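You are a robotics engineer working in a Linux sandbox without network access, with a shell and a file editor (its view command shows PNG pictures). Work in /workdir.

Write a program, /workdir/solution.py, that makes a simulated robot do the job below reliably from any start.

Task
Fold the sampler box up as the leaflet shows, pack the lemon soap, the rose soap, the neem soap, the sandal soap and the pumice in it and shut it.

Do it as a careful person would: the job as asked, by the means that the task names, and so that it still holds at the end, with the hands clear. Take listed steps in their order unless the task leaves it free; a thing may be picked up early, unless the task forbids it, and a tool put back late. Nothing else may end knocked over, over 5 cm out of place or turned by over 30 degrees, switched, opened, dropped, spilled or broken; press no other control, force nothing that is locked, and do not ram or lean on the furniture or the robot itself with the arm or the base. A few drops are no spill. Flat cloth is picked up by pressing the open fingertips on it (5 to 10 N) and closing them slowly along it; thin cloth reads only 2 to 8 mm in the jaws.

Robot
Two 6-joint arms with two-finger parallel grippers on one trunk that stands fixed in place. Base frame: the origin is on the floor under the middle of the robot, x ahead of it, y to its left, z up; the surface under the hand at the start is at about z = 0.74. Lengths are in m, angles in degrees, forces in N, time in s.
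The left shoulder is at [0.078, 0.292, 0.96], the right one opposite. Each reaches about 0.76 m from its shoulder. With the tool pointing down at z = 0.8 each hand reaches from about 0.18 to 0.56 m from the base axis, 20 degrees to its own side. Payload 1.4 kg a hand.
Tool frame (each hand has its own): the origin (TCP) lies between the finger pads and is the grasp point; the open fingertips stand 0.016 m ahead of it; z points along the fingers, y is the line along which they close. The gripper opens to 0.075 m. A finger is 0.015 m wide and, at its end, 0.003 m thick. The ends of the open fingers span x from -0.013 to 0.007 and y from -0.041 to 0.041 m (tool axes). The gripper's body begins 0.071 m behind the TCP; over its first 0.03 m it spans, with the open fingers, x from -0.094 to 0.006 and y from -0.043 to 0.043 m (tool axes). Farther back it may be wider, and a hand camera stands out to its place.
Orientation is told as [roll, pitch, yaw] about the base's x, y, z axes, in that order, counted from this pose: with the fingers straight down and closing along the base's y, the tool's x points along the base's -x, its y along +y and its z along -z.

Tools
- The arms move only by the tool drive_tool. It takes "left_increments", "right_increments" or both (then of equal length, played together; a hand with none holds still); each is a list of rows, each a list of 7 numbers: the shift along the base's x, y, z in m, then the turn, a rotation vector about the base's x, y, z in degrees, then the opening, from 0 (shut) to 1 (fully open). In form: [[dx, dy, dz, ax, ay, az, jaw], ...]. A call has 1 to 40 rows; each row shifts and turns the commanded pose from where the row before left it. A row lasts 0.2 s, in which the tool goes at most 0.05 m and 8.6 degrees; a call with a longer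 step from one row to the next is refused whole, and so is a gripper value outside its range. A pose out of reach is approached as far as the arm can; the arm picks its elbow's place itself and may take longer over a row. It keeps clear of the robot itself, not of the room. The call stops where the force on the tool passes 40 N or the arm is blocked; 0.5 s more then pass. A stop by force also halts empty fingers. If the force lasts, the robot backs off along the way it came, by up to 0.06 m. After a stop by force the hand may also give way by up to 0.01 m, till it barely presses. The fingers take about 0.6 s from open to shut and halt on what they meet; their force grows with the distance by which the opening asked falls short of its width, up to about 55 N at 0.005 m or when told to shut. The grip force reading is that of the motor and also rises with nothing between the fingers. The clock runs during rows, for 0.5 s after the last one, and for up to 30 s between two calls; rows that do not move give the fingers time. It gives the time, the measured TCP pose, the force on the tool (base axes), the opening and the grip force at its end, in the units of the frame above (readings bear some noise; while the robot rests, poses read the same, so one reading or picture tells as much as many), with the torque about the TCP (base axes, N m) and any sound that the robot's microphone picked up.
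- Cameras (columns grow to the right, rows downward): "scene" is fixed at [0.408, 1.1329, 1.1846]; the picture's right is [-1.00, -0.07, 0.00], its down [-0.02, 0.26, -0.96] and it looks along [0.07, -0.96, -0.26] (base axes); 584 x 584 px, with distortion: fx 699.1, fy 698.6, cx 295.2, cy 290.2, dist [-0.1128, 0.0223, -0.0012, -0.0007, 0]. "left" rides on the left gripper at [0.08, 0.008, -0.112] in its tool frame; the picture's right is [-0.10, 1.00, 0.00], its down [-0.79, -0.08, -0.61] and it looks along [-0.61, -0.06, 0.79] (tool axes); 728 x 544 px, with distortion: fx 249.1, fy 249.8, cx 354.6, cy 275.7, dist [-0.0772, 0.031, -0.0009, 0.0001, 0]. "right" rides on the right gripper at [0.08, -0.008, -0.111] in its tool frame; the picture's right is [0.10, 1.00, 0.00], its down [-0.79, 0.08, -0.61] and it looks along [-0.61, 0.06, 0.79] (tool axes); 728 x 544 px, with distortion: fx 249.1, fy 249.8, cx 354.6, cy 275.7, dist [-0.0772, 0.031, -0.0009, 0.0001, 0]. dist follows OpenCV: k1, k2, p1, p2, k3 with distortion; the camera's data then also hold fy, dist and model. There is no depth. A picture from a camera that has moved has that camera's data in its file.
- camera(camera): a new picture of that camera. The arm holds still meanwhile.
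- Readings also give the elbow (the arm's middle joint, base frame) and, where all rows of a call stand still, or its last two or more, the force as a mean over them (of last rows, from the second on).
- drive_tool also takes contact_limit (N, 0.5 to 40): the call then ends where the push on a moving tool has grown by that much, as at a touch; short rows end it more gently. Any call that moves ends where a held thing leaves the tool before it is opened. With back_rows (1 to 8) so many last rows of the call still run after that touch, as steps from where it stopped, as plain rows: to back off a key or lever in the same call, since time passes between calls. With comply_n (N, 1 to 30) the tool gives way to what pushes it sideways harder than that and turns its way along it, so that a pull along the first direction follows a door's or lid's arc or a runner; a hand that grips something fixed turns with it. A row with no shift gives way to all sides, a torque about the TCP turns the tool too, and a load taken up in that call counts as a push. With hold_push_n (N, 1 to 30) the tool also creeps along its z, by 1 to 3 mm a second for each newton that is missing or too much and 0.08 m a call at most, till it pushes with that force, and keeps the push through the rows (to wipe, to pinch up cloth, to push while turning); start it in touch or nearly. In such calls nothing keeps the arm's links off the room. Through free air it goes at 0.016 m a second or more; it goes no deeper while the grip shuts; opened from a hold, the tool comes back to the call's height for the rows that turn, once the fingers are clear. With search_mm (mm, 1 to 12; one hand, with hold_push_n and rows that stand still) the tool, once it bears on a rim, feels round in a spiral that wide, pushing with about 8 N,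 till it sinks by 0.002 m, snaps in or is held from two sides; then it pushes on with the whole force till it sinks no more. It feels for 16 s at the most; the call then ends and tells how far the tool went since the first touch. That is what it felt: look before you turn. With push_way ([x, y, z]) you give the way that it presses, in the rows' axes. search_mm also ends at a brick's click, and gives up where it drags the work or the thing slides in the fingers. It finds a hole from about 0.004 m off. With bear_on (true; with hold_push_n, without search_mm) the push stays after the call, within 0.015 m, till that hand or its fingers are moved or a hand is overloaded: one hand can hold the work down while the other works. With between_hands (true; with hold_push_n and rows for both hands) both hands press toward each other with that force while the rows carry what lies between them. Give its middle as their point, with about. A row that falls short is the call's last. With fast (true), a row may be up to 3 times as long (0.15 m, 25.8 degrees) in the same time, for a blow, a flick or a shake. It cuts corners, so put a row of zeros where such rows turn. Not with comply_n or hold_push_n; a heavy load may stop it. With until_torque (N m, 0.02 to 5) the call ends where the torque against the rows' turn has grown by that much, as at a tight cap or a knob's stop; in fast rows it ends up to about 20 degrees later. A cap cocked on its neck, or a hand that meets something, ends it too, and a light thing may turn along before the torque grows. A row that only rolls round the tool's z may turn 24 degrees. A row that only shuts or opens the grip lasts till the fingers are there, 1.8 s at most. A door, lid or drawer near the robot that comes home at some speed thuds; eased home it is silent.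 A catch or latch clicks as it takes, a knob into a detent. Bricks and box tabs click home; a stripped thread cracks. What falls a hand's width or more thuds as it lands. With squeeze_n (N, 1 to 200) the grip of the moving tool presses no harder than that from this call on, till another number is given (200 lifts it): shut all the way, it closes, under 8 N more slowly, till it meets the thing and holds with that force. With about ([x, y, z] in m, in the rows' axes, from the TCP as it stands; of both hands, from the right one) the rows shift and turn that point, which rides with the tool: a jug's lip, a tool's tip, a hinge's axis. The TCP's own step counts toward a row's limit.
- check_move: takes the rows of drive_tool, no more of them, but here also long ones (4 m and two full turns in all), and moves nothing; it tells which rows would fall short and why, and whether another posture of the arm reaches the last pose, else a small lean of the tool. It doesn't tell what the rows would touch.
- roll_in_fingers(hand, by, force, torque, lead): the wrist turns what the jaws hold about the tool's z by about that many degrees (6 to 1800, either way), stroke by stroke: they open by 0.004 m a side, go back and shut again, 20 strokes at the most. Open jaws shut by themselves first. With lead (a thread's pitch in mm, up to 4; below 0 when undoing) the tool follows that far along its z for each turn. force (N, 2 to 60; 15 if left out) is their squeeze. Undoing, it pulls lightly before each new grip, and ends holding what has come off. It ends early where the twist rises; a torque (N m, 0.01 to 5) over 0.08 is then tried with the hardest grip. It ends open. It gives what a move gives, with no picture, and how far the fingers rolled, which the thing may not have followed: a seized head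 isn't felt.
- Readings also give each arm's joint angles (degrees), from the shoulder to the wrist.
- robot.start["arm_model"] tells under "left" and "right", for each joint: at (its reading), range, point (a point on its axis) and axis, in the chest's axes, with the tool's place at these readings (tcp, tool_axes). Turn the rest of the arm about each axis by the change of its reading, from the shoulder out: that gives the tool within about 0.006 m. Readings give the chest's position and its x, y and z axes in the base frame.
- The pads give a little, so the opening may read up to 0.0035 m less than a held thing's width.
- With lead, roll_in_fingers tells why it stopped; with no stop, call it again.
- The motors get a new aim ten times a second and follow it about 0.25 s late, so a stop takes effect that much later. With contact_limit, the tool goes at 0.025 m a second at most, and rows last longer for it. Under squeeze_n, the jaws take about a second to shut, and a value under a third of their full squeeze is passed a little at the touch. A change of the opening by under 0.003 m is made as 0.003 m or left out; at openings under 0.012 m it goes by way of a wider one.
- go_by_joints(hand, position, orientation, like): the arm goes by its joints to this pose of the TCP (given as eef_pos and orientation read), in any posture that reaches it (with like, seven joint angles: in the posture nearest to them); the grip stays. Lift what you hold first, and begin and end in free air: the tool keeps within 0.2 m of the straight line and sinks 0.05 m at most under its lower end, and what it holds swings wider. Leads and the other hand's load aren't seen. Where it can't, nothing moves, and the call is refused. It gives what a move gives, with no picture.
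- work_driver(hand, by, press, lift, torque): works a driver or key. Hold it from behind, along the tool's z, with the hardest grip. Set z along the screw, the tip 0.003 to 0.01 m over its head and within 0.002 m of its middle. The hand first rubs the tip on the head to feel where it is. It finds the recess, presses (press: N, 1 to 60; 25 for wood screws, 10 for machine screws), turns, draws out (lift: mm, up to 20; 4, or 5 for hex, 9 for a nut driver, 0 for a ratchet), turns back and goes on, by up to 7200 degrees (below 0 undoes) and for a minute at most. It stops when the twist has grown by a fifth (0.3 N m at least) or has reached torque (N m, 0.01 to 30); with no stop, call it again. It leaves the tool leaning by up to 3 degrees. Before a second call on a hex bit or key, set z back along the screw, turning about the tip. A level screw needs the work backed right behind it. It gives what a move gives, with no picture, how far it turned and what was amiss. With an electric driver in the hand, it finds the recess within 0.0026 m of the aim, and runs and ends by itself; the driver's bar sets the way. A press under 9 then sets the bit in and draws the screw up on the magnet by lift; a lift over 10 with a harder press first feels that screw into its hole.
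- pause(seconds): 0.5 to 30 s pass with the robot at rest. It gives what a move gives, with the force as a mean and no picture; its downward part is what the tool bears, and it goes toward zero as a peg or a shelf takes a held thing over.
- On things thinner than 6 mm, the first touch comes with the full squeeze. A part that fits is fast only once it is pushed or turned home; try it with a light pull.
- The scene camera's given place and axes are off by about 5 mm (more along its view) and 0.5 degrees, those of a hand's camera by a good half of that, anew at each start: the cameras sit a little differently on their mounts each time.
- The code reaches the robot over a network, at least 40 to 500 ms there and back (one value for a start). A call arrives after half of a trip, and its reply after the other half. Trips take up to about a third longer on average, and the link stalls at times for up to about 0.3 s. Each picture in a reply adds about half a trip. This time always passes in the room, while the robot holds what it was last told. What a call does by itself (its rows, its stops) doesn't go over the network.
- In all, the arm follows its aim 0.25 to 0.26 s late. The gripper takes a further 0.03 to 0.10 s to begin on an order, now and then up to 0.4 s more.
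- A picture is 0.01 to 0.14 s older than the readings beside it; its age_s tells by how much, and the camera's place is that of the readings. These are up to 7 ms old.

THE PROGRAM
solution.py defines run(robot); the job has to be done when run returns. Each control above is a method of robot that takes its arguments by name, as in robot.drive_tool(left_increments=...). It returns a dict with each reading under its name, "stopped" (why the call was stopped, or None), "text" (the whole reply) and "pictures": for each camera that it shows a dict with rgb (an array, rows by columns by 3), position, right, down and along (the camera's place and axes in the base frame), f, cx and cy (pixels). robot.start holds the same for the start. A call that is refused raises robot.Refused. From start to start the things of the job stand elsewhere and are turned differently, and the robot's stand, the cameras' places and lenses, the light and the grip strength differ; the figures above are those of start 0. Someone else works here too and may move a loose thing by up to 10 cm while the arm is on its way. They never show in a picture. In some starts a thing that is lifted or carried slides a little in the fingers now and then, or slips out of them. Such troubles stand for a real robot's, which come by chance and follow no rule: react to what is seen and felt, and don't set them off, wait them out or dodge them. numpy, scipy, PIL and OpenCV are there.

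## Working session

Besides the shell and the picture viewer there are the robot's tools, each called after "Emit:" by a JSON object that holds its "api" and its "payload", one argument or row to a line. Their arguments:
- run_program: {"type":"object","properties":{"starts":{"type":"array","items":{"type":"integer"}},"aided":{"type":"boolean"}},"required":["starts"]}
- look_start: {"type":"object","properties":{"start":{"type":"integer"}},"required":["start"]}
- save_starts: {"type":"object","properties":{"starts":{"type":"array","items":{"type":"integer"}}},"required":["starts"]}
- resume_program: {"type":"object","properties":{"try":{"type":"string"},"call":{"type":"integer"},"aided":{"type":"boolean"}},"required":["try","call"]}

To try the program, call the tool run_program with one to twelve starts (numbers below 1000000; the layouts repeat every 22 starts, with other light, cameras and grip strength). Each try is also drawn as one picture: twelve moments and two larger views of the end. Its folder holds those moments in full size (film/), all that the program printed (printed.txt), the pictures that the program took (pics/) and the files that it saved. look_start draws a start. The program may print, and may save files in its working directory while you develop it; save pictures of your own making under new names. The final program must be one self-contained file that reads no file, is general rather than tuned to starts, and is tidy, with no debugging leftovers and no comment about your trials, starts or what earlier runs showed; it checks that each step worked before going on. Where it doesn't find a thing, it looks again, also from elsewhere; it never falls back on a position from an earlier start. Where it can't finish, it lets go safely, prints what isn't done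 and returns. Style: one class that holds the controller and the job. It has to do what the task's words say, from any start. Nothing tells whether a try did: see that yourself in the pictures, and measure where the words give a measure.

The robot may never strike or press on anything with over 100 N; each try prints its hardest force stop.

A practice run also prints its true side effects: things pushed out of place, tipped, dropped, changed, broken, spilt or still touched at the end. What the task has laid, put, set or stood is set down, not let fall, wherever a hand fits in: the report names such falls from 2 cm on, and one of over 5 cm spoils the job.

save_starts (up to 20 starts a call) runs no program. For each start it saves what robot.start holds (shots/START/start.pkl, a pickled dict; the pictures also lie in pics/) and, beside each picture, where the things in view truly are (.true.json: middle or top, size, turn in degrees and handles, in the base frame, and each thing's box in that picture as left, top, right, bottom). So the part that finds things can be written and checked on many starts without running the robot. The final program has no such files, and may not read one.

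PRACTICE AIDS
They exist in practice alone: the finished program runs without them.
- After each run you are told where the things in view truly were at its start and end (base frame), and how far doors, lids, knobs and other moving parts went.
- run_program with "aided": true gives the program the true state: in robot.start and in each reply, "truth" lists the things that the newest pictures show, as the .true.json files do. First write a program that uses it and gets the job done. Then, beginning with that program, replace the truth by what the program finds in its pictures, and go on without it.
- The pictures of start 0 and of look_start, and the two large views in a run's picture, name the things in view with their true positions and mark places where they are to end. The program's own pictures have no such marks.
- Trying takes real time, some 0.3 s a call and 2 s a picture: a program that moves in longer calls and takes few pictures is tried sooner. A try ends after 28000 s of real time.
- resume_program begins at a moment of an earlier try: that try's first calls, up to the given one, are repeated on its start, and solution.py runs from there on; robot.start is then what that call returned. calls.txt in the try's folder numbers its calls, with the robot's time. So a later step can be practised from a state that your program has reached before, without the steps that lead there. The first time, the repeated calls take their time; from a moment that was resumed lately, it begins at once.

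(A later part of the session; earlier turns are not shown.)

```bash
cd /workdir && cat prog/a_geo.py
```

```text
"""Folds the sampler box as the leaflet shows, packs the four soaps and the pumice in it and shuts it.

Lengths are in mm, angles in degrees, forces in N; z counts from the table. A side s is +1 (left) or -1 (right),
for the hands as for the box. The box's axes start in the middle of its base: u toward the lid, v to the left.
"""
import math
from collections import namedtuple
from types import SimpleNamespace

import cv2
import numpy as np
from scipy.linalg import block_diag
from scipy.optimize import minimize, nnls
from scipy.spatial.transform import Rotation

TABLE = np.array([0, 0, 740.0])
SIDES = (1, -1)
HAND = {1: 'left', -1: 'right'}
EX, EY, EZ = np.eye(3)
DOWN = np.diag([-1.0, 1.0, -1.0])


# ---------------------------------------------------------------- turns and solids

def cs(a):
    return math.cos(math.radians(a)), math.sin(math.radians(a))


def Rx(a):
    c, s = cs(a)
    return np.array([[1, 0, 0], [0, c, -s], [0, s, c]])


def Ry(a):
    c, s = cs(a)
    return np.array([[c, 0, s], [0, 1, 0], [-s, 0, c]])


def Rz(a):
    c, s = cs(a)
    return np.array([[c, -s, 0], [s, c, 0], [0, 0, 1]])


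def turn(vector):
    return cv2.Rodrigues(np.radians(np.asarray(vector, float)))[0]


def turn_of(R):
    return Rotation.from_matrix(R).as_rotvec(degrees=True)


def wrap(a, period=360):
    return (a + period / 2) % period - period / 2


def unit(v):
    return v / (np.linalg.norm(v, axis=-1, keepdims=True) + 1e-12)


def vec(*a):
    return np.array(a, float)


def cuboid(xs, ys, zs):
    return np.array([[x, y, z] for x in xs for y in ys for z in zs], float)


def rod(a, b, radius):
    u = unit(np.cross(np.subtract(b, a), [0.3, 0.5, 0.81]))
    v = unit(np.cross(np.subtract(b, a), u))
    return np.array([end + radius * (cs(t)[0] * u + cs(t)[1] * v) for end in (a, b) for t in range(0, 360, 45)])


def gap(A, B):
    """Distance between the convex hulls of two sets of points."""
    middle = A.mean(0)
    M = np.zeros((5, len(A) + len(B)))
    M[:3] = np.vstack([A - middle, middle - B]).T
    M[3, :len(A)] = M[4, len(A):] = 1e5
    return np.linalg.norm(M[:3] @ nnls(M, vec(0, 0, 0, 1e5, 1e5), maxiter=2000)[0])


def clearance(solids, others, enough):
    """Least distance between two lists of convex solids, or 'enough' where it is more."""
    if not solids or not others:
        return enough
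    (lo, hi), (lo2, hi2) = [[np.array([f(p, 0) for p in ps]) for f in (np.min, np.max)] for ps in (solids, others)]
    apart = np.linalg.norm(np.maximum(0, np.maximum(lo[:, None] - hi2, lo2 - hi[:, None])), axis=2)
    for k in np.argsort(apart, axis=None):
        i, j = divmod(k, len(others))
        if apart[i, j] >= enough or enough < 0.5:
            break
        enough = min(enough, gap(solids[i], others[j]))
    return enough


# ---------------------------------------------------------------- the arms

JOINT_LOW, JOINT_HIGH = vec(-148, -88, 2, -88, 2, -118), vec(173, 118, 175, 88, 178, 118)
JOINT_STIFFNESS = vec(320, 380, 300, 20, 15, 10) * 1000
FLANGE_TO_TCP = vec(44, 0, 166.3)
TIP = vec(0, 0, 16)
PAD = vec(-2, 0, 16)
FINGER = [(16, -8, 4, 2.5), (-8, -28, 5, 6.5), (-28, -46, 6, 15), (-40, -58, 6, 20), (-56, -94, 6, 24)]
GRIPPER = [cuboid((-96, 8), (-43, 43), (-62, -92)), rod((-44, 0, -92), (-44, 0, -195), 31),
           cuboid((-15, 75), (-10, 10), (-112, -124)), cuboid((72, 102), (-18, 18), (-103, -133))]
WRIST_MOTOR = rod((-100, 0, 0), (30, 0, 0), 32)
WRIST_LINK = cuboid((-35, 35), (-35, 35), (-30, 60))
FOREARM = cuboid((-88, -32), (-30, 30), (30, 245))
BEAM = cuboid((-200, 155), (-500, 500), (32, 113))


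def chain(s, q):
    """The place and the axes of each of an arm's six joints."""
    base, R1 = vec(60, 300 * s, 220), Rz(-s * q[0])
    shoulder, R2 = base + 20 * R1[:, 0], R1 @ Ry(q[1])
    elbow, R3 = shoulder + 264 * R2[:, 2], R2 @ Ry(q[2])
    wrist, R4 = elbow + R3 @ vec(-60, 0, 245), R3 @ Ry(q[3])
    flange, R5 = wrist + 74 * R4[:, 2], R4 @ Rx(s * (90 - q[4]))
    return np.array([base, shoulder, elbow, wrist, flange, flange]), [R1, R2, R3, R4, R5, R5 @ Rz(-s * q[5])]


def forward(s, q):
    places, axes = chain(s, q)
    return places[5] + axes[5] @ FLANGE_TO_TCP, axes[5]


def inverse(s, p, R):
    """The joint angles for a pose, and how many degrees they keep from their limits (below 0: out of reach)."""
    w = p - R @ FLANGE_TO_TCP - vec(60, 300 * s, 220)
    heading = math.degrees(math.atan2(w[1], w[0]))
    M = Rz(-heading) @ R
    sway = -math.degrees(math.asin(max(-1, min(1, M[1, 2]))))
    pitch = math.degrees(math.atan2(M[0, 2], M[2, 2])) % 360
    N = (Ry(pitch) @ Rx(sway)).T @ M
    roll = math.degrees(math.atan2(N[1, 0], N[0, 0]))
    out, up = math.hypot(w[0], w[1]) - 20 - 74 * cs(pitch)[1], w[2] - 74 * cs(pitch)[0]
    upper, lower = 264, math.hypot(60, 245)
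    k = (out * out + up * up - upper * upper - lower * lower) / (2 * upper * lower)
    bend = math.acos(max(-1, min(1, k)))
    q2 = math.degrees(math.atan2(out, up) - math.atan2(lower * math.sin(bend), upper + lower * math.cos(bend)))
    q3 = math.degrees(bend + math.atan2(60, 245))
    q = vec(-s * heading, q2, q3, pitch - q2 - q3, 90 - s * sway, -s * roll)
    stretch = math.degrees(bend) - 15 if k < 1 else -15 - 300 * (k - 1)
    return q, min((q - JOINT_LOW).min(), (JOINT_HIGH - q).min(), stretch)


def jacobian(s, q, point):
    """The shift of a point of the tool, per radian of each joint, and each joint's axis."""
    places, (R1, _, _, R4, _, R6) = chain(s, q)
    axes = np.array([-s * EZ, R1[:, 1], R1[:, 1], R1[:, 1], -s * R4[:, 0], -s * R6[:, 2]])
    return np.cross(axes, places[5] + R6 @ (FLANGE_TO_TCP + point) - places), axes


def error_modes(s, q):
    """How the tool's true pose may differ from its reading: joint offsets, the arm's and the tool's mounting."""
    p, R = forward(s, q)
    shifts, axes = jacobian(s, q, np.zeros(3))
    joints = np.c_[np.radians(shifts), axes] * vec(1.5, 1.5, 1.5, 4, 4, 4)[:, None]
    lean = np.c_[np.radians(np.cross([EX, EY], p - vec(60, 300 * s, 180))), [EX, EY]] * 0.7
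    return np.vstack([joints, lean, 8 * np.eye(3, 6), block_diag(R.T, 0.4 * R.T)]).T


def finger_solids(jaw):
    solids = []
    for s in SIDES:
        for pair in zip(FINGER, FINGER[1:]):
            solids.append(np.array([[x, s * (jaw / 2 + y), z] for z, a, b, t in pair for x in (a, b) for y in (0, t)]))
        solids.append(cuboid((-94, 6), (s * jaw / 2, s * (jaw / 2 + 24)), (-56, -72)))
    return solids


def finger_points(jaw, sides=SIDES, length=72):
    """Points along the edges of the fingers, from their tips."""
    zs = np.arange(16, 16 - length - 1, -2.0)
    table = np.array(FINGER[::-1])
    a, b, t = [np.interp(zs, table[:, 0], column) for column in table.T[1:]]
    return np.vstack([np.c_[x, s * (jaw / 2 + y), zs - 16] for s in sides for x in (a, b) for y in (0 * t, t)])


def foremost(points, direction):
    """The point that leads in a direction, evened out where several do."""
    along = points @ direction
    weight = np.exp((along - along.max()) / 0.8)
    return weight @ points / weight.sum()


def arm_solids(s, q, p, R, jaw):
    """The gripper at pose p, R and the links of its arm."""
    places, axes = chain(s, q)
    links = [places[4] + WRIST_MOTOR @ axes[3].T, places[3] + WRIST_LINK @ axes[3].T, places[2] + FOREARM @ axes[2].T]
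    return [p + part @ R.T for part in finger_solids(jaw) + GRIPPER] + links


def upright(lean=0, pitch=0, yaw=0):
    """Fingers down, closing along v; the hand leans to the left by lean and toward the lid by pitch."""
    return Ry(pitch) @ Rx(-lean) @ Rz(yaw) @ DOWN


def sideways(s, lean, pitch=0):
    """Fingers down, closing along u, camera outward; the hand leans out to its own side."""
    return upright(s * lean, pitch, -90 * s)


# ---------------------------------------------------------------- the box

def mirrored(half):
    return half + [(u, -v) for u, v in half[::-1]]


def cut_blank():
    """Each panel: its parent, a point of its crease, the way from there into the panel, its flat outline."""
    panels = {
        'base': (None, (0, 0), (0, 0), mirrored([(-64.5, 81.5), (64.5, 81.5)])),
        'front': ('base', (-64.5, 0), (-1, 0), mirrored([(-113.6, 83), (-64.5, 83)])),
        'top': ('front', (-113.6, 0), (-1, 0), mirrored([(-120.2, 79.3), (-113.6, 79.3)])),
        'inner': ('top', (-120.2, 0), (-1, 0),
                  mirrored([(-166, 28), (-169, 29), (-169, 62), (-166, 63), (-166, 76.5), (-120.2, 79.3)])),
        'back': ('base', (64.5, 0), (1, 0), mirrored([(64.5, 82), (113.7, 82)])),
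        'lid': ('back', (113.7, 0), (1, 0), mirrored([(113.7, 77), (232.9, 77)])),
        'flap': ('lid', (232.9, 0), (1, 0), mirrored([(232.9, 71.5), (273, 60)]))}
    side = [(-61, 81.5), (-61, 130.5), (61, 130.5), (61, 81.5)]
    ears = {-1: [(-119.5, 85.5), (-119.5, 119), (-100, 129), (-61, 129), (-61, 85.5)],
            1: [(61, 85.5), (61, 128), (97.5, 128), (117, 118), (117, 85.5)]}
    wing = [(119, 77), (122, 87), (129, 96), (139, 104), (151, 111), (164, 117.3), (210, 117.3), (225, 77)]
    for s in SIDES:
        panels['side', s] = ('base', (0, s * 81.5), (0, s), [(u, s * v) for u, v in side[::s]])
        for end, ear in ears.items():
            panels['ear', s, end] = (('side', s), (end * 61, 0), (end, 0), [(u, s * v) for u, v in ear[::s]])
        panels['wing', s] = ('lid', (0, s * 77), (0, s), [(u, s * v) for u, v in wing[::s]])
    keys = list(panels)
    return keys, [SimpleNamespace(parent=keys.index(parent or 'base'), crease=vec(*at, 1.5),
                                  axis=vec(way[1], -way[0], 0), outline=np.array(outline, float))
                  for parent, at, way, outline in panels.values()]


def carried_by():
    """Tells for panel i and crease k whether folding k moves i."""
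    moves = np.eye(len(PANELS), dtype=bool)
    for i, panel in enumerate(PANELS):
        moves[i] |= moves[panel.parent]
    return moves


def edge_samples():
    """Points along the panels' edges, halfway through the card; cut tells a cut edge from a crease."""
    rows = []
    for i, panel in enumerate(PANELS):
        creases = [p for k, p in enumerate(PANELS) if k and (k == i or p.parent == i)]
        for a, b in zip(panel.outline, np.roll(panel.outline, -1, 0)):
            length, along = np.linalg.norm(b - a), unit(b - a)
            cut = not any(abs(np.cross(p.axis, vec(*a, 1.5) - p.crease)[2]) + abs(np.cross(p.axis, vec(*along, 0))[2])
                          < 0.01 for p in creases)
            if length > 8:
                for d in np.linspace(2.5, length - 2.5, int(length / 5) + 1):
                    rows.append([i, cut, length, *(a + d * along), 1.5, *along, 0, -along[1], along[0], 0])
    rows = np.array(rows)
    return SimpleNamespace(panel=rows[:, 0].astype(int), cut=rows[:, 1] > 0, length=rows[:, 2],
                           point=rows[:, 3:6], along=rows[:, 6:9], out=rows[:, 9:12])


def bounding_planes():
    """Each panel as twelve planes: a point p lies inside where normal . p <= offset for all of them."""
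    planes = []
    for panel in PANELS:
        hull = cv2.convexHull(panel.outline.astype(np.float32))[:, 0].astype(float)
        along = unit(np.roll(hull, -1, 0) - hull)
        rows = [[t[1], -t[0], 0, t[1] * p[0] - t[0] * p[1]] for p, t in zip(hull, along)] + [[0, 0, 1, 3]]
        planes.append(rows + [[0, 0, -1, 0]] * (12 - len(rows)))
    planes = np.array(planes)
    return planes[..., :3], planes[..., 3]


FOLDS, PANELS = cut_blank()
CARRIED = carried_by()
EDGES = edge_samples()
NORMALS, OFFSETS = bounding_planes()
SLABS = [np.array([[u, v, z] for u, v in panel.outline for z in (0, 3)]) for panel in PANELS]


def panel_frames(state):
    """Axes and origins that take each flat panel to its place. state: x, y, z, roll, pitch, heading, the folds."""
    axes, origins = [Rz(state[5]) @ Ry(state[4]) @ Rx(state[3])], [state[:3]]
    for panel, angle in zip(PANELS[1:], state[6:]):
        R = axes[panel.parent] @ turn(panel.axis * angle)
        origins.append(origins[panel.parent] + (axes[panel.parent] - R) @ panel.crease)
        axes.append(R)
    return np.array(axes), np.array(origins)


def box_solids(state):
    return [origin + slab @ R.T for slab, R, origin in zip(SLABS, *panel_frames(state))]


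def first_hit(frames, eye, points):
    """How far toward each point (1: at the point) a ray from the eye first meets the card; inf where it doesn't."""
    axes, origins = frames
    normals = NORMALS @ axes.transpose(0, 2, 1)
    room = (OFFSETS - (normals @ (eye - origins)[:, :, None])[..., 0]).astype(np.float32)
    rate = normals.astype(np.float32) @ (points - eye).T.astype(np.float32) + np.float32(1e-9)
    t = room[:, :, None] / rate
    enter, leave = np.where(rate < 0, t, 0).max(1), np.where(rate > 0, t, np.inf).min(1)
    return np.where(enter < leave, enter, np.inf).min(0)


def lid_frame(back, lid, tipped=0):
    """The lid's crease and axes in the box's axes, with the tray tipped over its front edge."""
    edge = vec(-66, 0, 1.5)
    crease = vec(64.5, 0, 1.5) + 49.2 * Ry(-back)[:, 0]
    return edge + Ry(-tipped) @ (crease - edge), Ry(-tipped - back - lid)
```

```bash
cd /workdir && cat prog/b_see.py prog/c_find.py
```

```text
# ---------------------------------------------------------------- pictures

def make_view(picture):
    """A picture with its camera, white-balanced, and maps of card colour and of thin dark lines."""
    rgb = cv2.GaussianBlur(np.asarray(picture['rgb'], np.float32), (0, 0), 0.6)
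    some = rgb[::4, ::4].reshape(-1, 3)
    some = some[(some.mean(1) > 35) & (some.max(1) < 245)]
    some /= some.mean(1, keepdims=True)
    tint = some[:, 0] - some[:, 2]
    rgb /= np.median(some[np.abs(tint - np.sort(tint)[len(tint) // 4]) < 0.12], 0)
    red, green, blue = cv2.split(rgb)
    total = red + green + blue + 20
    warm, leafy = (red - blue) / total, (green - (red + blue) / 2) / total
    card = np.clip(warm / 0.125, 0, 1) * np.clip((0.33 - warm) / 0.05, 0, 1)
    card *= np.clip((0.06 - np.abs(leafy - 0.008)) / 0.025, 0, 1)
    light = np.log(total)
    dark = cv2.morphologyEx(light, cv2.MORPH_BLACKHAT, np.ones((9, 9))) * (cv2.blur(card, (7, 7)) > 0.6)
    return SimpleNamespace(
        eye=np.array(picture['position']) * 1000 - TABLE,
        axes=np.array([picture['right'], picture['down'], picture['along']], float).T,
        focal=vec(picture['f'], picture.get('fy', picture['f'])), centre=vec(picture['cx'], picture['cy']),
        lens=np.array(picture.get('dist', np.zeros(5)), float), grey=total / 3, warm=warm, leafy=leafy,
        card=card, dark=dark, screen=np.full(total.shape, np.inf, np.float32))


def moved(view, shift, pivot):
    """The view with its camera shifted and turned about a pivot."""
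    R = turn(shift[3:])
    return SimpleNamespace(**{**vars(view), 'eye': pivot + shift[:3] + R @ (view.eye - pivot), 'axes': R @ view.axes})


def project(view, points):
    seen = (points - view.eye) @ view.axes
    x, y = (seen[:, :2] / np.maximum(seen[:, 2:], 5)).T
    k1, k2, p1, p2, k3 = view.lens
    r2 = np.minimum(x * x + y * y, 6)
    radial = 1 + r2 * (k1 + r2 * (k2 + r2 * k3))
    bent = np.c_[x * radial + 2 * p1 * x * y + p2 * (r2 + 2 * x * x), y * radial + 2 * p2 * x * y + p1 * (r2 + 2 * y * y)]
    return np.clip(bent * view.focal + view.centre, -9999, 9999), seen[:, 2]


def rays(view, pixels):
    flat = ((np.array(pixels, float) - view.centre) / view.focal).reshape(-1, 1, 2)
    flat = cv2.undistortPointsIter(flat, np.eye(3), view.lens, None, None, (3, 30, 1e-9))[:, 0]
    return np.c_[flat, np.ones(len(flat))] @ view.axes.T


def on_plane(view, pixels, z):
    d = rays(view, pixels)
    return view.eye + d * ((z - view.eye[2]) / np.minimum(d[:, 2:], -1e-3))


def sample(image, pixels, outside=0.0):
    pixels = np.asarray(pixels, np.float32)
    flat = pixels.reshape(len(pixels), -1, 2)
    return cv2.remap(image, flat, None, cv2.INTER_LINEAR, borderValue=outside).reshape(pixels.shape[:-1])


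def screen_off(view, solids, margin):
    """Notes from what depth on the solids hide the picture."""
    for solid in solids:
        pixels, depth = project(view, solid)
        if depth.max() > 20:
            near = max(depth.min(), 20)
            patch = np.zeros(view.screen.shape, np.uint8)
            hull = cv2.convexHull(pixels.astype(np.int32))
            cv2.fillConvexPoly(patch, hull, 1)
            cv2.polylines(patch, [hull], True, 1, int(2 * min(margin * view.focal[0] / max(depth.mean(), 20), 30)) + 3)
            np.minimum(view.screen, near, out=view.screen, where=patch > 0)


def in_sight(view, pixels, depth):
    height, width = view.screen.shape
    x, y = np.moveaxis(np.round(pixels).astype(int), -1, 0)
    inside = (x > 3) & (y > 3) & (x < width - 4) & (y < height - 4) & (depth > 30)
    return inside & (view.screen[np.clip(y, 0, height - 1), np.clip(x, 0, width - 1)] > depth + 3)


def seen_edges(view, state, picked):
    """Those of the picked edge samples that show: on the box's outline, or as a cut edge in front of more card."""
    frames = panel_frames(state)
    index = np.flatnonzero(picked)
    R = frames[0][EDGES.panel[index]]
    point, along, out = [np.einsum('nij,nj->ni', R, a[index]) for a in (EDGES.point, EDGES.along, EDGES.out)]
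    point += frames[1][EDGES.panel[index]]
    ray = unit(point - view.eye)
    across = unit(np.cross(ray, along))
    across *= np.sign((across * out).sum(1, keepdims=True) + 1e-9)
    pixel, depth = project(view, point)
    tangent, step = project(view, point + along)[0] - pixel, project(view, point + across)[0] - pixel
    normal = unit(step - unit(tangent) * (step * unit(tangent)).sum(1, keepdims=True))
    scale = np.maximum((step * normal).sum(1), 1e-3)
    rim = 1.5 * np.where(EDGES.cut[index], np.abs((across * R[:, :, 2]).sum(1)), 1)
    probes = [point + across * (rim + off / scale)[:, None] for off in (1.2, 4)] + [point + 0.3 * out]
    near, far, own = first_hit(frames, view.eye, np.vstack(probes)).reshape(3, -1)
    outline = np.isinf(near) & np.isinf(far)
    facing = EDGES.cut[index] & ((out * ray).sum(1) * scale < -0.5) & (own > 1 - 2 / np.maximum(depth, 5))
    pixel += normal * (rim * scale * outline)[:, None]
    keep = (outline | facing) & in_sight(view, pixel, depth)
    found = dict(index=index, point=point, across=across, pixel=pixel, tangent=tangent, normal=normal, scale=scale,
                 outline=outline, worth=np.minimum(1, np.linalg.norm(tangent, axis=1) * 1.5))
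    return SimpleNamespace(frames=frames, **{name: a[keep] for name, a in found.items()})


def edge_response(view, edges, reach):
    """How much the picture looks like each edge, pixel by pixel across it."""
    offsets = np.arange(-reach - 2, reach + 3)
    line = edges.pixel[:, None] + offsets[:, None] * edges.normal[:, None]
    card = np.mean([sample(view.card, line + k * edges.tangent[:, None], np.nan) for k in (-1, 1)], 0)
    dark = np.mean([sample(view.dark, line + k * edges.tangent[:, None]) for k in (-4, -2, 0, 2, 4)], 0)
    step = np.nan_to_num(card[:, :-4] + card[:, 1:-3] - card[:, 3:-1] - card[:, 4:]) / 1.6
    ridge = (dark[:, 1:-3] + 2 * dark[:, 2:-2] + dark[:, 3:-1]) / 4
    return np.where(edges.outline[:, None], step, np.tanh(ridge / 0.4))


def edge_score(view, state, picked):
    edges = seen_edges(view, state, picked)
    if not len(edges.index):
        return 0.0
    return edges.worth @ (np.clip(edge_response(view, edges, 1).max(1), 0, 0.8) - 0.33)


def edge_gradients(edges, state, pivot):
    """How each edge moves across the picture with the box's pose, its folds and the camera's pose."""
    axes, origins = edges.frames
    moment = np.cross(edges.point, edges.across)

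    def turning(about, through):
        return np.radians(moment @ about.T + edges.across @ np.cross(through, about).T)

    creases = origins + np.einsum('nij,nj->ni', axes, [p.crease for p in PANELS])
    hinges = np.einsum('nij,nj->ni', axes, [p.axis for p in PANELS])
    folds = turning(hinges, creases) * CARRIED[EDGES.panel[edges.index]]
    return np.c_[edges.across, turning(Rz(state[5]).T, state[:3]), folds[:, 1:],
                 -edges.across, -turning(np.eye(3), pivot)]


def settle(view, pivot, guess, prior, spread, picked, ranges):
    """Fits box and camera to the picked edges. Gives the fit, its information and how many edges matched."""
    stiffness = np.linalg.inv(spread)
    information, hits, shown = stiffness, np.zeros(len(PANELS)), np.zeros(len(PANELS))
    for reach in ranges:
        aimed = moved(view, guess[20:], pivot)
        edges = seen_edges(aimed, guess, picked)
        if len(edges.index) < 5:
            break
        response = edge_response(aimed, edges, reach + 1)
        offsets, rows = np.arange(-reach, reach + 1), np.arange(len(response))
        best = (response[:, 1:-1] * np.exp(-0.3 * (offsets / reach) ** 2)).argmax(1)
        before, peak, after = [response[rows, best + k] for k in range(3)]
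        shift = offsets[best] + np.clip((after - before) / np.maximum(4 * peak - 2 * before - 2 * after, 1e-3), -1, 1)
        found = (peak > 0.35) & in_sight(aimed, edges.pixel + shift[:, None] * edges.normal,
                                         project(aimed, edges.point)[1])
        J = edge_gradients(edges, guess, pivot)
        noise = np.hypot(np.where(edges.outline, 0.5, 1.0) / edges.scale, 0.3)
        weight = found * edges.worth / (noise ** 2 * np.maximum(1, EDGES.length[edges.index] / 15))
        change = np.zeros(26)
        for loose in (1, 0.6, 0.35, 0.25):
            miss = shift - J @ change * edges.scale
            trust = weight / (1 + (miss / max(1.2, reach * loose)) ** 2) ** 2
            information = stiffness + J.T @ (J * trust[:, None])
            change = np.linalg.solve(information, J.T @ (trust * shift / edges.scale) + stiffness @ (prior - guess))
        guess = guess + change
        owner = EDGES.panel[edges.index]
        hits = np.bincount(owner, edges.worth * (found & (np.abs(miss) < 1.5)), len(PANELS))
        shown = np.bincount(owner, edges.worth * (edges.outline | found), len(PANELS))
    return guess, information, hits, shown


def track(view, pivot, prior, spread):
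    """Finds the box near where it is expected. prior: the box's state and the camera's shift."""
    sigma = np.r_[0, np.sqrt(np.diag(spread))[6:20]]
    doubtful = sigma > 4.01
    known = ~CARRIED[:, doubtful].any(1)[EDGES.panel]
    edges = seen_edges(moved(view, prior[20:], pivot), prior, known)
    reach = 4
    if len(edges.index):
        J = edge_gradients(edges, prior, pivot) * edges.scale[:, None]
        reach = int(np.clip(2.5 * np.sqrt(np.median(((J @ spread) * J).sum(1))) + 3, 5, 36))
    ranges = [r for r in (36, 26, 18, 12, 8, 5) if r < reach]
    guess = settle(view, pivot, prior, prior, spread, known, [reach] + ranges + [3])[0]
    aimed = moved(view, guess[20:], pivot)
    for k in np.flatnonzero(doubtful):
        if doubtful[:k][CARRIED[k, :k]].any():
            continue
        doubtful[k] = False
        picked = (CARRIED[:, k] & ~CARRIED[:, doubtful].any(1))[EDGES.panel]
        angles = prior[5 + k] + np.arange(-3 * sigma[k], 3 * sigma[k], 2.0)
        angles = angles[(angles > -45) & (angles < 175)]
        scores = np.array([edge_score(aimed, np.r_[guess[:5 + k], a, guess[6 + k:]], picked) for a in angles])
        scores -= 0.25 * ((angles - prior[5 + k]) / sigma[k]) ** 2
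        best = angles[scores.argmax()]
        if scores.max() > 1.5 + max(scores[np.abs(angles - best) > 13].max(initial=0), 0):
            guess[5 + k] = best
        else:
            doubtful[k] = True
    return settle(view, pivot, guess, prior, spread, ~CARRIED[:, doubtful].any(1)[EDGES.panel], (4, 3, 2))


def table_grid(step):
    xs, ys = np.arange(0, 900, step), np.arange(-600, 600, step)
    return np.stack(np.broadcast_arrays(xs[:, None], ys, 0), 2).astype(float)


def from_above(view, image, grid):
    """A map of the picture laid on the table, and where it can be seen."""
    pixels, depth = project(view, grid.reshape(-1, 3))
    pixels, depth = pixels.reshape(*grid.shape[:2], 2), depth.reshape(grid.shape[:2])
    return sample(image, pixels), in_sight(view, pixels, depth)


def search_box(view, state, headings, step=4):
    """Looks for the box's outline all over the table. Gives the state that fits best, and how well."""
    grid = table_grid(step)
    card, seen = from_above(view, view.card, grid)
    card = np.pad((2 * card - 1) * seen, 50).astype(np.float32)
    best = (0, state)
    for heading in headings:
        turned = np.r_[state[:2], 0, 0, 0, heading, state[6:20]]
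        shape = np.zeros((160, 160), np.uint8)
        for solid in box_solids(turned):
            drop = np.minimum(view.eye[2] / np.maximum(view.eye[2] - solid[:, 2:], 1), 4)
            shadow = view.eye[:2] + (solid - view.eye)[:, :2] * drop - state[:2]
            cv2.fillConvexPoly(shape, cv2.convexHull(np.round(shadow[:, ::-1] / step + 80).astype(np.int32)), 1)
        pattern = 2 * shape.astype(np.float32) - cv2.dilate(shape, np.ones((15, 15)))
        pattern *= 1 - 0.7 * cv2.erode(shape, np.ones((13, 13)))
        _, score, _, (j, i) = cv2.minMaxLoc(cv2.matchTemplate(card, pattern, cv2.TM_CCORR) / np.abs(pattern).sum())
        if score > best[0]:
            best = (score, np.r_[grid[0, 0, :2] + vec(i + 30, j + 30) * step, turned[2:]])
    return best[1], best[0]


def find_fingertips(view, p, R, jaw):
    """Where the camera sees the open fingertips, less where they should be, in the tool's axes; or None."""
    pixels = []
    for s in SIDES:
        x, y = project(view, (p + R @ vec(4, s * (jaw / 2 + 1), 16))[None])[0][0].astype(int) - (22, 20)
        patch = cv2.resize(view.grey[y:y + 50, x:x + 44], None, fx=4, fy=4, interpolation=cv2.INTER_CUBIC)
        finger, ground = np.percentile(patch[-30:], 10), min(np.median(patch[:30]), np.percentile(patch[:120], 40))
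        labels = cv2.connectedComponents((patch < (finger + ground) / 2).astype(np.uint8))[1]
        label = np.bincount(labels[-1][labels[-1] > 0], minlength=1).argmax()
        ys, xs = np.nonzero(labels == label)
        if label == 0 or ys.min() < 8 or ground - finger < 25 or np.ptp(xs[ys < ys.min() + 12]) > 34:
            return None
        pixels.append((x + (xs[ys < ys.min() + 8].mean() + 0.5) / 4 - 0.5, y + ys.min() / 4 - 0.5))
    a, b = rays(view, pixels)
    far = np.linalg.lstsq(np.c_[a, -b], R[:, 1] * (jaw + 3.5), rcond=None)[0]
    return R.T @ (view.eye + (a * far[0] + b * far[1]) / 2 - p) - vec(5.6, 0, 15.5)


def find_table_edge(view, y, limit):
    """The x of the table's near edge, if it lies short of limit: the strongest straight step up in brightness."""
    grid = np.stack(np.broadcast_arrays(np.arange(120, limit, 2)[:, None], np.arange(y - 260, y + 260, 4), 0), 2)
    light, seen = from_above(view, np.log(view.grey + 10), grid)
    plain = seen & (from_above(view, np.hypot(view.warm, view.leafy), grid)[0] < 0.05)
    both = plain[6:] & plain[:-6]
    step = (np.minimum(np.abs(light[6:] - light[:-6]), 0.15) * both).sum(1) / np.maximum(both.sum(1), 25)
    return grid[step.argmax() + 3, 0, 0] if step.max() > 0.06 else None


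# each soap's hue, how far that may stray, and its saturation
SOAPS = {'lemon soap': (22, 9, 0.33), 'rose soap': (-46, 11, 0.15), 'neem soap': (88, 22, 0.2),
         'sandal soap': (-8, 6, 0.35), 'pumice': (-127, 22, 0.16)}
SOAP_SIZE = vec(52, 34, 18)
LABEL = np.array([[0.43 * cs(a)[0], 0.41 * cs(a)[1], 0.5] for a in range(0, 360, 20)])
BLOCK = cuboid(*[(-0.5, 0.5)] * 3)


def soap_corners(soap):
    return soap.place + (BLOCK * soap.size) @ Rz(soap.yaw).T


def colour_map(view, name):
    """How much each pixel has a soap's colour."""
    hue, stray, typical = SOAPS[name]
    saturation = np.hypot(view.warm, 1.155 * view.leafy) / typical
    off = np.abs(wrap(np.degrees(np.arctan2(1.155 * view.leafy, view.warm)) - hue))
    return np.clip((stray - off) / 3 + 1, 0, 1) * np.clip((saturation - 0.25) / 0.3, 0, 1) * (saturation < 1.9)


def fit_soap(view, colour, place, size):
    """The block of this size, near this place, whose picture best overlaps the colour."""
    (x, y), depth = [a[0] for a in project(view, place[None])]
    half = int(60 * view.focal[0] / depth) + 4
    corner = np.maximum(0, [int(x) - half, int(y) - half])
    window = np.s_[corner[1]:int(y) + half, corner[0]:int(x) + half]
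    seen = view.screen[window] > depth
    patch = colour[window] * seen
    shape = np.vstack([BLOCK * (size - 1.2), LABEL * size])

    def overlap(guess):
        pixels = project(view, vec(*guess[:2], place[2]) + shape @ Rz(2 * guess[2]).T)[0]
        pixels = np.round((pixels - corner + 0.5) * 48 - 8).astype(np.int32)
        drawn = np.zeros(3 * np.array(patch.shape), np.uint8)
        cv2.fillConvexPoly(drawn, cv2.convexHull(pixels[:8]), 255, cv2.LINE_8, 4)
        if size[2] < 20:
            cv2.fillConvexPoly(drawn, pixels[8:], 0, cv2.LINE_8, 4)
        drawn = cv2.resize(drawn, patch.shape[::-1], interpolation=cv2.INTER_AREA) * seen / 255
        return 1 - np.abs(drawn - patch).sum() / (drawn.sum() + patch.sum() + 1), drawn.sum()

    def improved(guess, step, tries):
        simplex = guess + step * np.vstack([np.zeros(3), np.eye(3)])
        options = dict(initial_simplex=simplex, maxfev=tries, xatol=0.2, fatol=1e-3)
        return minimize(lambda g: -overlap(g)[0], guess, method='Nelder-Mead', options=options)

    rough = min((improved(vec(*place[:2], yaw / 2), 7, 20) for yaw in (0, 45, 90, 135)), key=lambda fit: fit.fun)
    best = improved(rough.x, 3, 70).x
    soap = SimpleNamespace(place=vec(*best[:2], place[2]), yaw=wrap(2 * best[2], 180), size=size,
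                           match=overlap(best)[0], blur=depth / view.focal[0])
    pixels, depths = project(view, soap_corners(soap))
    soap.whole = in_sight(view, pixels, depths).all()
    return soap


def find_soap(view, name, floor=0):
    """The soap of this name, told by its colour, its size and its pale label; or None."""
    colour = colour_map(view, name)
    mask = cv2.morphologyEx((colour > 0.8).astype(np.uint8), cv2.MORPH_OPEN, np.ones((2, 2)))
    found = []
    for outline in cv2.findContours(cv2.dilate(mask, np.ones((3, 3))), cv2.RETR_EXTERNAL, cv2.CHAIN_APPROX_SIMPLE)[0]:
        pixels = outline[:, 0].astype(float)
        place = on_plane(view, [(pixels.min(0) + pixels.max(0)) / 2], floor + 9)[0]
        area = cv2.contourArea(cv2.convexHull(outline))
        true_area = area * ((place - view.eye) @ view.axes[:, 2] / view.focal[0]) ** 2
        if area > 60 and 400 < true_area < 7000 and 100 < place[0] < 850 and abs(place[1]) < 560:
            soap = fit_soap(view, colour, place, SOAP_SIZE)
            if soap.match < 0.8 and soap.blur < 1.2:
                on_edge = fit_soap(view, colour, on_plane(view, [pixels.mean(0)], floor + 17)[0], SOAP_SIZE[[0, 2, 1]])
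                soap = on_edge if on_edge.match > soap.match + 0.08 else soap
            found.append(soap)
    return max((soap for soap in found if soap.match > 0.68), key=lambda soap: soap.match, default=None)
```

```bash
cd /workdir && cat prog/d_ctl.py
```

```text
# ---------------------------------------------------------------- the robot and the job

# Where a point of the tool is to go, in the box's axes, and the force with which it is to push there.
Way = namedtuple('Way', 'place axes jaw point push', defaults=(PAD, None))
# A pose of the tool in the terms of the robot's readings.
Goal = namedtuple('Goal', 'p R jaw')
CAMERA_MODES = {0: slice(20, 26), 1: slice(26, 43), -1: slice(43, 60)}
LOCAL_ERROR = vec(2, 2, 1.5, 0.25, 0.25, 0.25)
PLAY = vec(0.5, 0.5, 0.4, 0.15, 0.15, 0.12)
FRONT_EDGE = vec(-65.5, 0, 1)
FRONT_GRIP, HOLD_GRIP, TIP_GRIP = (-5, 10), (5, 5), (-5, 13)


def likeness(a, b):
    """How alike the arm's local errors are at two sets of joint angles."""
    return np.exp(-0.5 * ((np.array(a)[:, None] - np.array(b)) ** 2).sum(2) / 25 ** 2)


def shifted(way, x=0, y=0, z=0):
    return way._replace(place=way.place + vec(x, y, z), push=None)


def backed(way, by):
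    return shifted(way, *(-by * way.axes[:, 2]))


def on(frame, way):
    """A way point given in a frame of its own, in the box's axes."""
    origin, R = frame
    return way._replace(place=origin + R @ way.place, axes=R @ way.axes, push=None if way.push is None else R @ way.push)


def wing_grip(s, frame, fold=0, jaw=0, out=0, along=62, lean=50, upright_by=0, under=0):
    """The hand at a wing that is folded so far; out < -12 takes it over the crease, onto the lid itself."""
    R = Rx(s * fold)
    place = vec(along, s * 77, -under) + R @ (0, s * (12 + out), 0)
    return on(frame, Way(place, R @ Ry(90 - upright_by) @ sideways(s, lean), jaw))


def flap_grip(s, frame, fold=0, jaw=0, out=0):
    R = Ry(90 - fold) @ sideways(s, 38)
    return on(frame, Way(119.2 * EX + Ry(-fold) @ (12, s * 38, 0) - out * R[:, 2], R, jaw))


class BoxFolder:
    """Keeps one joint estimate of the box's pose and folds and of the arms' and cameras' errors, and works by it."""

    def __init__(self, robot):
        self.robot, self.reading = robot, robot.start
        self.goal = {s: Goal(*self.read_pose(s), min(75, self.width(s))) for s in SIDES}
        self.state = np.r_[400, np.zeros(59)]
        self.spread = np.diag(np.r_[np.ones(6), np.full(14, 0.5), 5, 5, 5, 0.5, 0.5, 0.5, np.ones(34)] ** 2)
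        self.visited = {s: SimpleNamespace(q=[], columns=[], whiten=None) for s in SIDES}
        self.mounts = {s: [] for s in SIDES}
        self.origin, self.axes = vec(400, 0, 0), np.eye(3)
        self.soaps, self.packed, self.held = {}, {}, {}
        self.table_edge, self.far, self.clicks = None, 1, 0

    # ------------------------------------------------------------ readings and estimates

    def call(self, tool, **arguments):
        reply = getattr(self.robot, tool)(**arguments)
        if tool != 'camera':
            self.reading = reply
        self.clicks += reply['text'].partition('heard:')[2].count('click')
        return reply

    def read_pose(self, s):
        R = Rotation.from_euler('xyz', self.reading[HAND[s] + '_orientation'], degrees=True).as_matrix()
        return np.array(self.reading[HAND[s] + '_eef_pos']) * 1000 - TABLE, R @ DOWN

    def width(self, s):
        return self.reading[HAND[s] + '_gripper_width'] * 1000

    def error_map(self, s, q):
        """The matrix that gives a tool's pose error from the state, and the share of it that no picture has told."""
        M = np.zeros((6, len(self.state)))
        M[:, CAMERA_MODES[s]] = error_modes(s, q)
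        visited = self.visited[s]
        if not visited.q:
            return M, 1.0
        weights = visited.whiten @ likeness(visited.q, [q])[:, 0]
        M[:, visited.columns] = np.kron(weights, np.diag(LOCAL_ERROR))
        return M, max(0, 1 - weights @ weights)

    def visit(self, s, q):
        """Adds the local error at a new posture to the state."""
        if self.error_map(s, q)[1] > 0.08:
            visited = self.visited[s]
            visited.q.append(q)
            visited.columns += range(len(self.state), len(self.state) + 6)
            visited.whiten = np.linalg.inv(np.linalg.cholesky(likeness(visited.q, visited.q)))
            self.state, self.spread = np.r_[self.state, np.zeros(6)], block_diag(self.spread, np.eye(6))

    def true_pose(self, s, p, R):
        error = self.error_map(s, inverse(s, p, R)[0])[0] @ self.state
        return p + error[:3], turn(error[3:]) @ R

    def tip(self, s, point=PAD):
        """Where a point of the tool is, in the box's axes."""
        p, R = self.true_pose(s, *self.read_pose(s))
        return self.axes.T @ (p + R @ point - self.origin)

    def arm(self, s, q=None, jaw=None):
        q = inverse(s, *self.read_pose(s))[0] if q is None else q
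        return arm_solids(s, q, *self.true_pose(s, *forward(s, q)), self.width(s) if jaw is None else jaw)

    def angle(self, *fold):
        return self.state[5 + FOLDS.index(fold if len(fold) > 1 else fold[0])]

    def sure(self, *fold):
        i = 5 + FOLDS.index(fold if len(fold) > 1 else fold[0])
        return self.spread[i, i] < 16.1

    def reset(self, i, value, sigma):
        self.state[i], self.spread[i], self.spread[:, i] = value, 0, 0
        self.spread[i, i] = sigma ** 2

    def expect(self, fold, angle, sigma):
        self.reset(5 + FOLDS.index(fold), angle, sigma)

    def doubt(self, shift=3, heading=2, lean=0.4):
        """The box has been touched: it lies on the table, about where it was."""
        for i, sigma in ((0, shift), (1, shift), (5, heading)):
            self.spread[i, i] += sigma ** 2
        for i, sigma in ((2, lean), (3, lean), (4, lean)):
            self.reset(i, 0, sigma)

    def reframe(self):
        """Lays the box's axes where the tray stands, or would stand if it weren't tipped over its front edge."""
        self.axes = Rz(self.state[5])
        self.origin = (self.state[:3] + self.axes @ (Ry(self.state[4]) @ FRONT_EDGE - FRONT_EDGE)) * (1, 1, 0)

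    # ------------------------------------------------------------ looking

    def picture(self, s):
        """A new picture of a hand's camera, or of the scene camera (s = 0), with what is known of its error."""
        name = HAND.get(s, 'scene')
        view = make_view(self.call('camera', camera=name)['pictures'][name])
        view.pivot, view.noise = view.eye, 0.3 * PLAY
        view.errors = np.eye(len(self.state))[CAMERA_MODES[0]]
        if s:
            view.pivot, R = self.read_pose(s)
            if self.width(s) > 70 and len(self.mounts[s]) < 9:
                offset = find_fingertips(view, view.pivot, R, self.width(s))
                self.mounts[s] += [offset] if offset is not None and np.abs(offset).max() < 12 else []
            if self.mounts[s]:
                view.eye = view.eye - R @ np.median(self.mounts[s], 0)
            q = inverse(s, view.pivot, R)[0]
            self.visit(s, q)
            view.errors, untold = self.error_map(s, q)
            view.noise = np.sqrt(PLAY ** 2 + untold * LOCAL_ERROR ** 2)
        aimed = self.aimed(view)
        screen_off(aimed, [BEAM], 8)
        for hand in SIDES:
            solids = self.arm(hand)
            margin = 1 if hand == s else 6 if len(self.visited[hand].q) > 2 else 20
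            screen_off(aimed, solids[:-5] if hand == s else solids, margin)
        return view

    def aimed(self, view):
        return moved(view, view.errors @ self.state[:view.errors.shape[1]], view.pivot)

    def learn(self, view):
        """Takes in what a picture tells of the box. False where the box isn't where it was expected."""
        G = np.vstack([np.eye(20, len(self.state)), view.errors])
        prior, spread = G @ self.state, G @ self.spread @ G.T + np.diag(np.r_[np.full(20, 0.02), view.noise] ** 2)
        fit, information, hits, shown = track(view, view.pivot, prior, spread)
        stiffness = np.linalg.inv(spread)
        view.hits, view.shown, view.surprise = hits, shown, (fit - prior) @ stiffness @ (fit - prior)
        if hits.sum() < 20 or hits.sum() < 0.7 * shown.sum() or view.surprise > 90:
            return False
        gain = self.spread @ G.T @ stiffness
        self.state = self.state + gain @ (fit - prior)
        self.spread = self.spread - gain @ (spread - np.linalg.inv(information)) @ gain.T
        self.spread = (self.spread + self.spread.T) / 2
        return True

    def recover(self, view, headings):
        """Looks for the box all over a picture, as after someone has moved it."""
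        before = self.state.copy(), self.spread.copy()
        found, score = search_box(self.aimed(view), self.state, headings)
        if score > 0.2:
            for i, sigma in enumerate((10, 12, 0.5, 0.5, 0.5, 4)):
                self.reset(i, found[i], sigma)
            if self.learn(view) and view.hits.sum() > 40:
                return True
        self.state, self.spread = before
        return False

    def look(self, s):
        """Updates the estimate from a new picture, and gives that picture if the box was found in it."""
        view = self.picture(s)
        if self.learn(view) or self.recover(view, self.state[5] + np.arange(-42, 43, 6)):
            self.reframe()
            return view
        return None

    # ------------------------------------------------------------ moving

    def aim(self, s, way):
        """The goal that takes a hand to a way point."""
        if isinstance(way, Goal):
            return way
        wanted = self.axes @ way.axes
        place = self.origin + self.axes @ np.array(way.place, float) - wanted @ way.point
        p, R = place, wanted
        for _ in range(3):
            error = self.error_map(s, inverse(s, p, R)[0])[0] @ self.state
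            p, R = place - error[:3], turn(-error[3:]) @ wanted
        return self.pushing(s, Goal(p, R, way.jaw), way.push, way.point)

    def pushing(self, s, goal, force, point=PAD):
        """The goal beyond this one at which the soft joints exert a force (in the box's axes) there."""
        q, margin = inverse(s, goal.p, goal.R)
        if force is None or margin < -10:
            return goal
        give = jacobian(s, q, point)[0] @ (self.axes @ np.array(force, float)) / JOINT_STIFFNESS
        return Goal(*forward(s, q + np.degrees(give)), goal.jaw)

    def reachable(self, s, way):
        return inverse(s, *self.aim(s, way)[:2])[1]

    def move(self, paths, step=30, swing=7, **options):
        """Takes the hands along their paths together, in rows of at most step mm and swing degrees."""
        paths = {s: [self.aim(s, way) for way in ways] for s, ways in paths.items()}
        rows, at = {s: [] for s in paths}, {s: self.goal[s] for s in paths}
        for i in range(max(map(len, paths.values()))):
            to = {s: path[min(i, len(path) - 1)] for s, path in paths.items()}
            legs = {s: np.r_[to[s].p - at[s].p, turn_of(to[s].R @ at[s].R.T)] for s in paths}
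            count = max(math.ceil(max(np.linalg.norm(leg[:3]) / step, np.linalg.norm(leg[3:]) / swing, 0.5))
                        for leg in legs.values())
            for s, leg in legs.items():
                jaws = np.clip(np.linspace(at[s].jaw, to[s].jaw, count + 1)[1:] / 75, 0, 1)
                rows[s] += [np.r_[leg[:3] / 1000 / count, leg[3:] / count, jaw].tolist() for jaw in jaws]
            at = to
        for first in range(0, len(next(iter(rows.values()))), 40):
            reply = self.call('drive_tool', **{HAND[s] + '_increments': rows[s][first:first + 40] for s in rows},
                              **options)
            short = [s for s in paths if reply['stopped'] or f'{HAND[s]} hand out of reach' in reply['text']]
            if short:
                break
        self.goal.update(at)
        for s in short:
            self.goal[s] = Goal(*self.read_pose(s), at[s].jaw)
        if reply['stopped']:
            raise RuntimeError(reply['stopped'])
        if any(np.linalg.norm(self.goal[s].p - at[s].p) > 10 for s in short):
            raise RuntimeError('a hand could not reach its place')

    def pause(self, seconds):
        self.call('pause', seconds=seconds)

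    def rise(self, s, by, jaw=None):
        goal = self.goal[s]
        self.move({s: [Goal(goal.p + by * EZ, goal.R, goal.jaw if jaw is None else jaw)]})

    def room(self, s, q, jaw, obstacles):
        """How much nearer than wanted a hand at q comes to the box, the robot or what stands on the table."""
        solids = self.arm(s, q, jaw)
        as_read = arm_solids(s, q, *forward(s, q), jaw)
        load = [cuboid((-32, 32), (-32, 32), (-12, 18)) + solids[0].mean(0) - 8 * EZ] if s in self.held else []
        return vec(clearance(solids + load, obstacles.box, 15), clearance(solids, obstacles.arm, 25),
                   clearance(as_read, obstacles.robot, 18), min(45, *(solid[:, 2].min() for solid in solids + load)))

    def plan(self, s, goal):
        """Joint angles along a path to the goal that keeps clear of everything."""
        other = inverse(-s, *self.read_pose(-s))[0]
        obstacles = SimpleNamespace(box=box_solids(self.state), arm=self.arm(-s) + [BEAM],
                                    robot=arm_solids(-s, other, *forward(-s, other), self.width(-s)) + [BEAM])
        jaw, ends = max(goal.jaw, self.width(s)), [self.goal[s], goal]
        start, end = [inverse(s, e.p, e.R)[0] for e in ends]
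        wanted = np.minimum(self.room(s, start, jaw, obstacles), self.room(s, end, jaw, obstacles)) - 2
        lack = {}

        def leg(a, b):
            far = np.linalg.norm(forward(s, a)[0] - forward(s, b)[0])
            return np.linspace(a, b, 2 + int(max(np.abs(b - a).max() / 7, far / 40)))[1:]

        def lack_on(a, b):
            if (*a, *b) not in lack:
                lack[(*a, *b)] = max((wanted - self.room(s, q, jaw, obstacles)).max()
                                     for q in np.linspace(a, b, 2 * len(leg(a, b)) + 1)[1:])
            return lack[(*a, *b)]

        vias = []
        for e in ends:
            ways = [45 * EZ, -50 * e.R[:, 2], 100 * EZ, vec(0, s * 90, 30), vec(0, s * 140, 90), vec(-40, s * 60, 90)]
            vias.append([q for q, margin in (inverse(s, e.p + way, e.R) for way in ways) if margin > 1])
        routes = [[]] + [[q] for q in vias[0] + vias[1]] + [[a, b] for a in vias[0] for b in vias[1]]
        routes = [list(zip([start] + route, route + [end])) for route in routes]
        routes.sort(key=lambda route: sum(len(leg(a, b)) for a, b in route))
        best = next((route for route in routes if all(lack_on(a, b) <= 0 for a, b in route)), None)
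        best = best or min(routes, key=lambda route: max(lack_on(a, b) for a, b in route))
        return [q for a, b in best for q in leg(a, b)]

    def travel(self, s, way):
        """Takes a hand through free air to a way point, and lets it come to rest."""
        goal = self.aim(s, way)
        if inverse(s, goal.p, goal.R)[1] < -2:
            raise RuntimeError('a place is out of reach')
        self.move({s: [Goal(*forward(s, q), goal.jaw) for q in self.plan(s, goal)] + [goal]}, step=48, swing=8.4)

    def park(self, s):
        """Takes a hand out of the way, to its own side."""
        self.travel(s, Goal(vec(300, self.origin[1] / 2 + s * 250, 150), sideways(s, 20), self.goal[s].jaw))

    def servo(self, paths, **options):
        """Moves as move does, then makes up for what the hands fell short under the load."""
        self.move(paths, **options)
        ends = {s: path[-1] for s, path in paths.items()}
        lags = {s: np.clip((way.place - self.tip(s, way.point)) * (1.1, 1, 0.8), -8, 8) for s, way in ends.items()}
        self.move({s: [way._replace(place=way.place + lags[s])] for s, way in ends.items()}, **options)

    def approach(self, s, way):
        """Takes a hand to a way point near its work, and makes sure from there of where the box is."""
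        self.travel(s, way)
        origin, heading = self.origin, self.state[5]
        if not self.look(s):
            raise RuntimeError('the box is not to be seen')
        if np.linalg.norm(self.origin - origin) > 25 or abs(self.state[5] - heading) > 8:
            raise RuntimeError('the box has been moved')

    def inspect(self, s):
        """Looks at the box, first with this hand, until all its folds are known."""
        for hand, u, lean in ((s, 0, 10), (-s, 0, 10), (s, -50, 25), (-s, -50, 25)):
            self.park(-hand)
            self.travel(hand, Way(vec(u, hand * 30, 110), sideways(hand, lean), 75))
            if self.look(hand) and all(self.sure(fold) for fold in FOLDS[1:]):
                return

    def repeat(self, done, step):
        for _ in range(3):
            if not done():
                step()
        if not done():
            raise RuntimeError('a fold does not stay')

    def wing_in(self, s):
        return self.angle('wing', s) > 88
```

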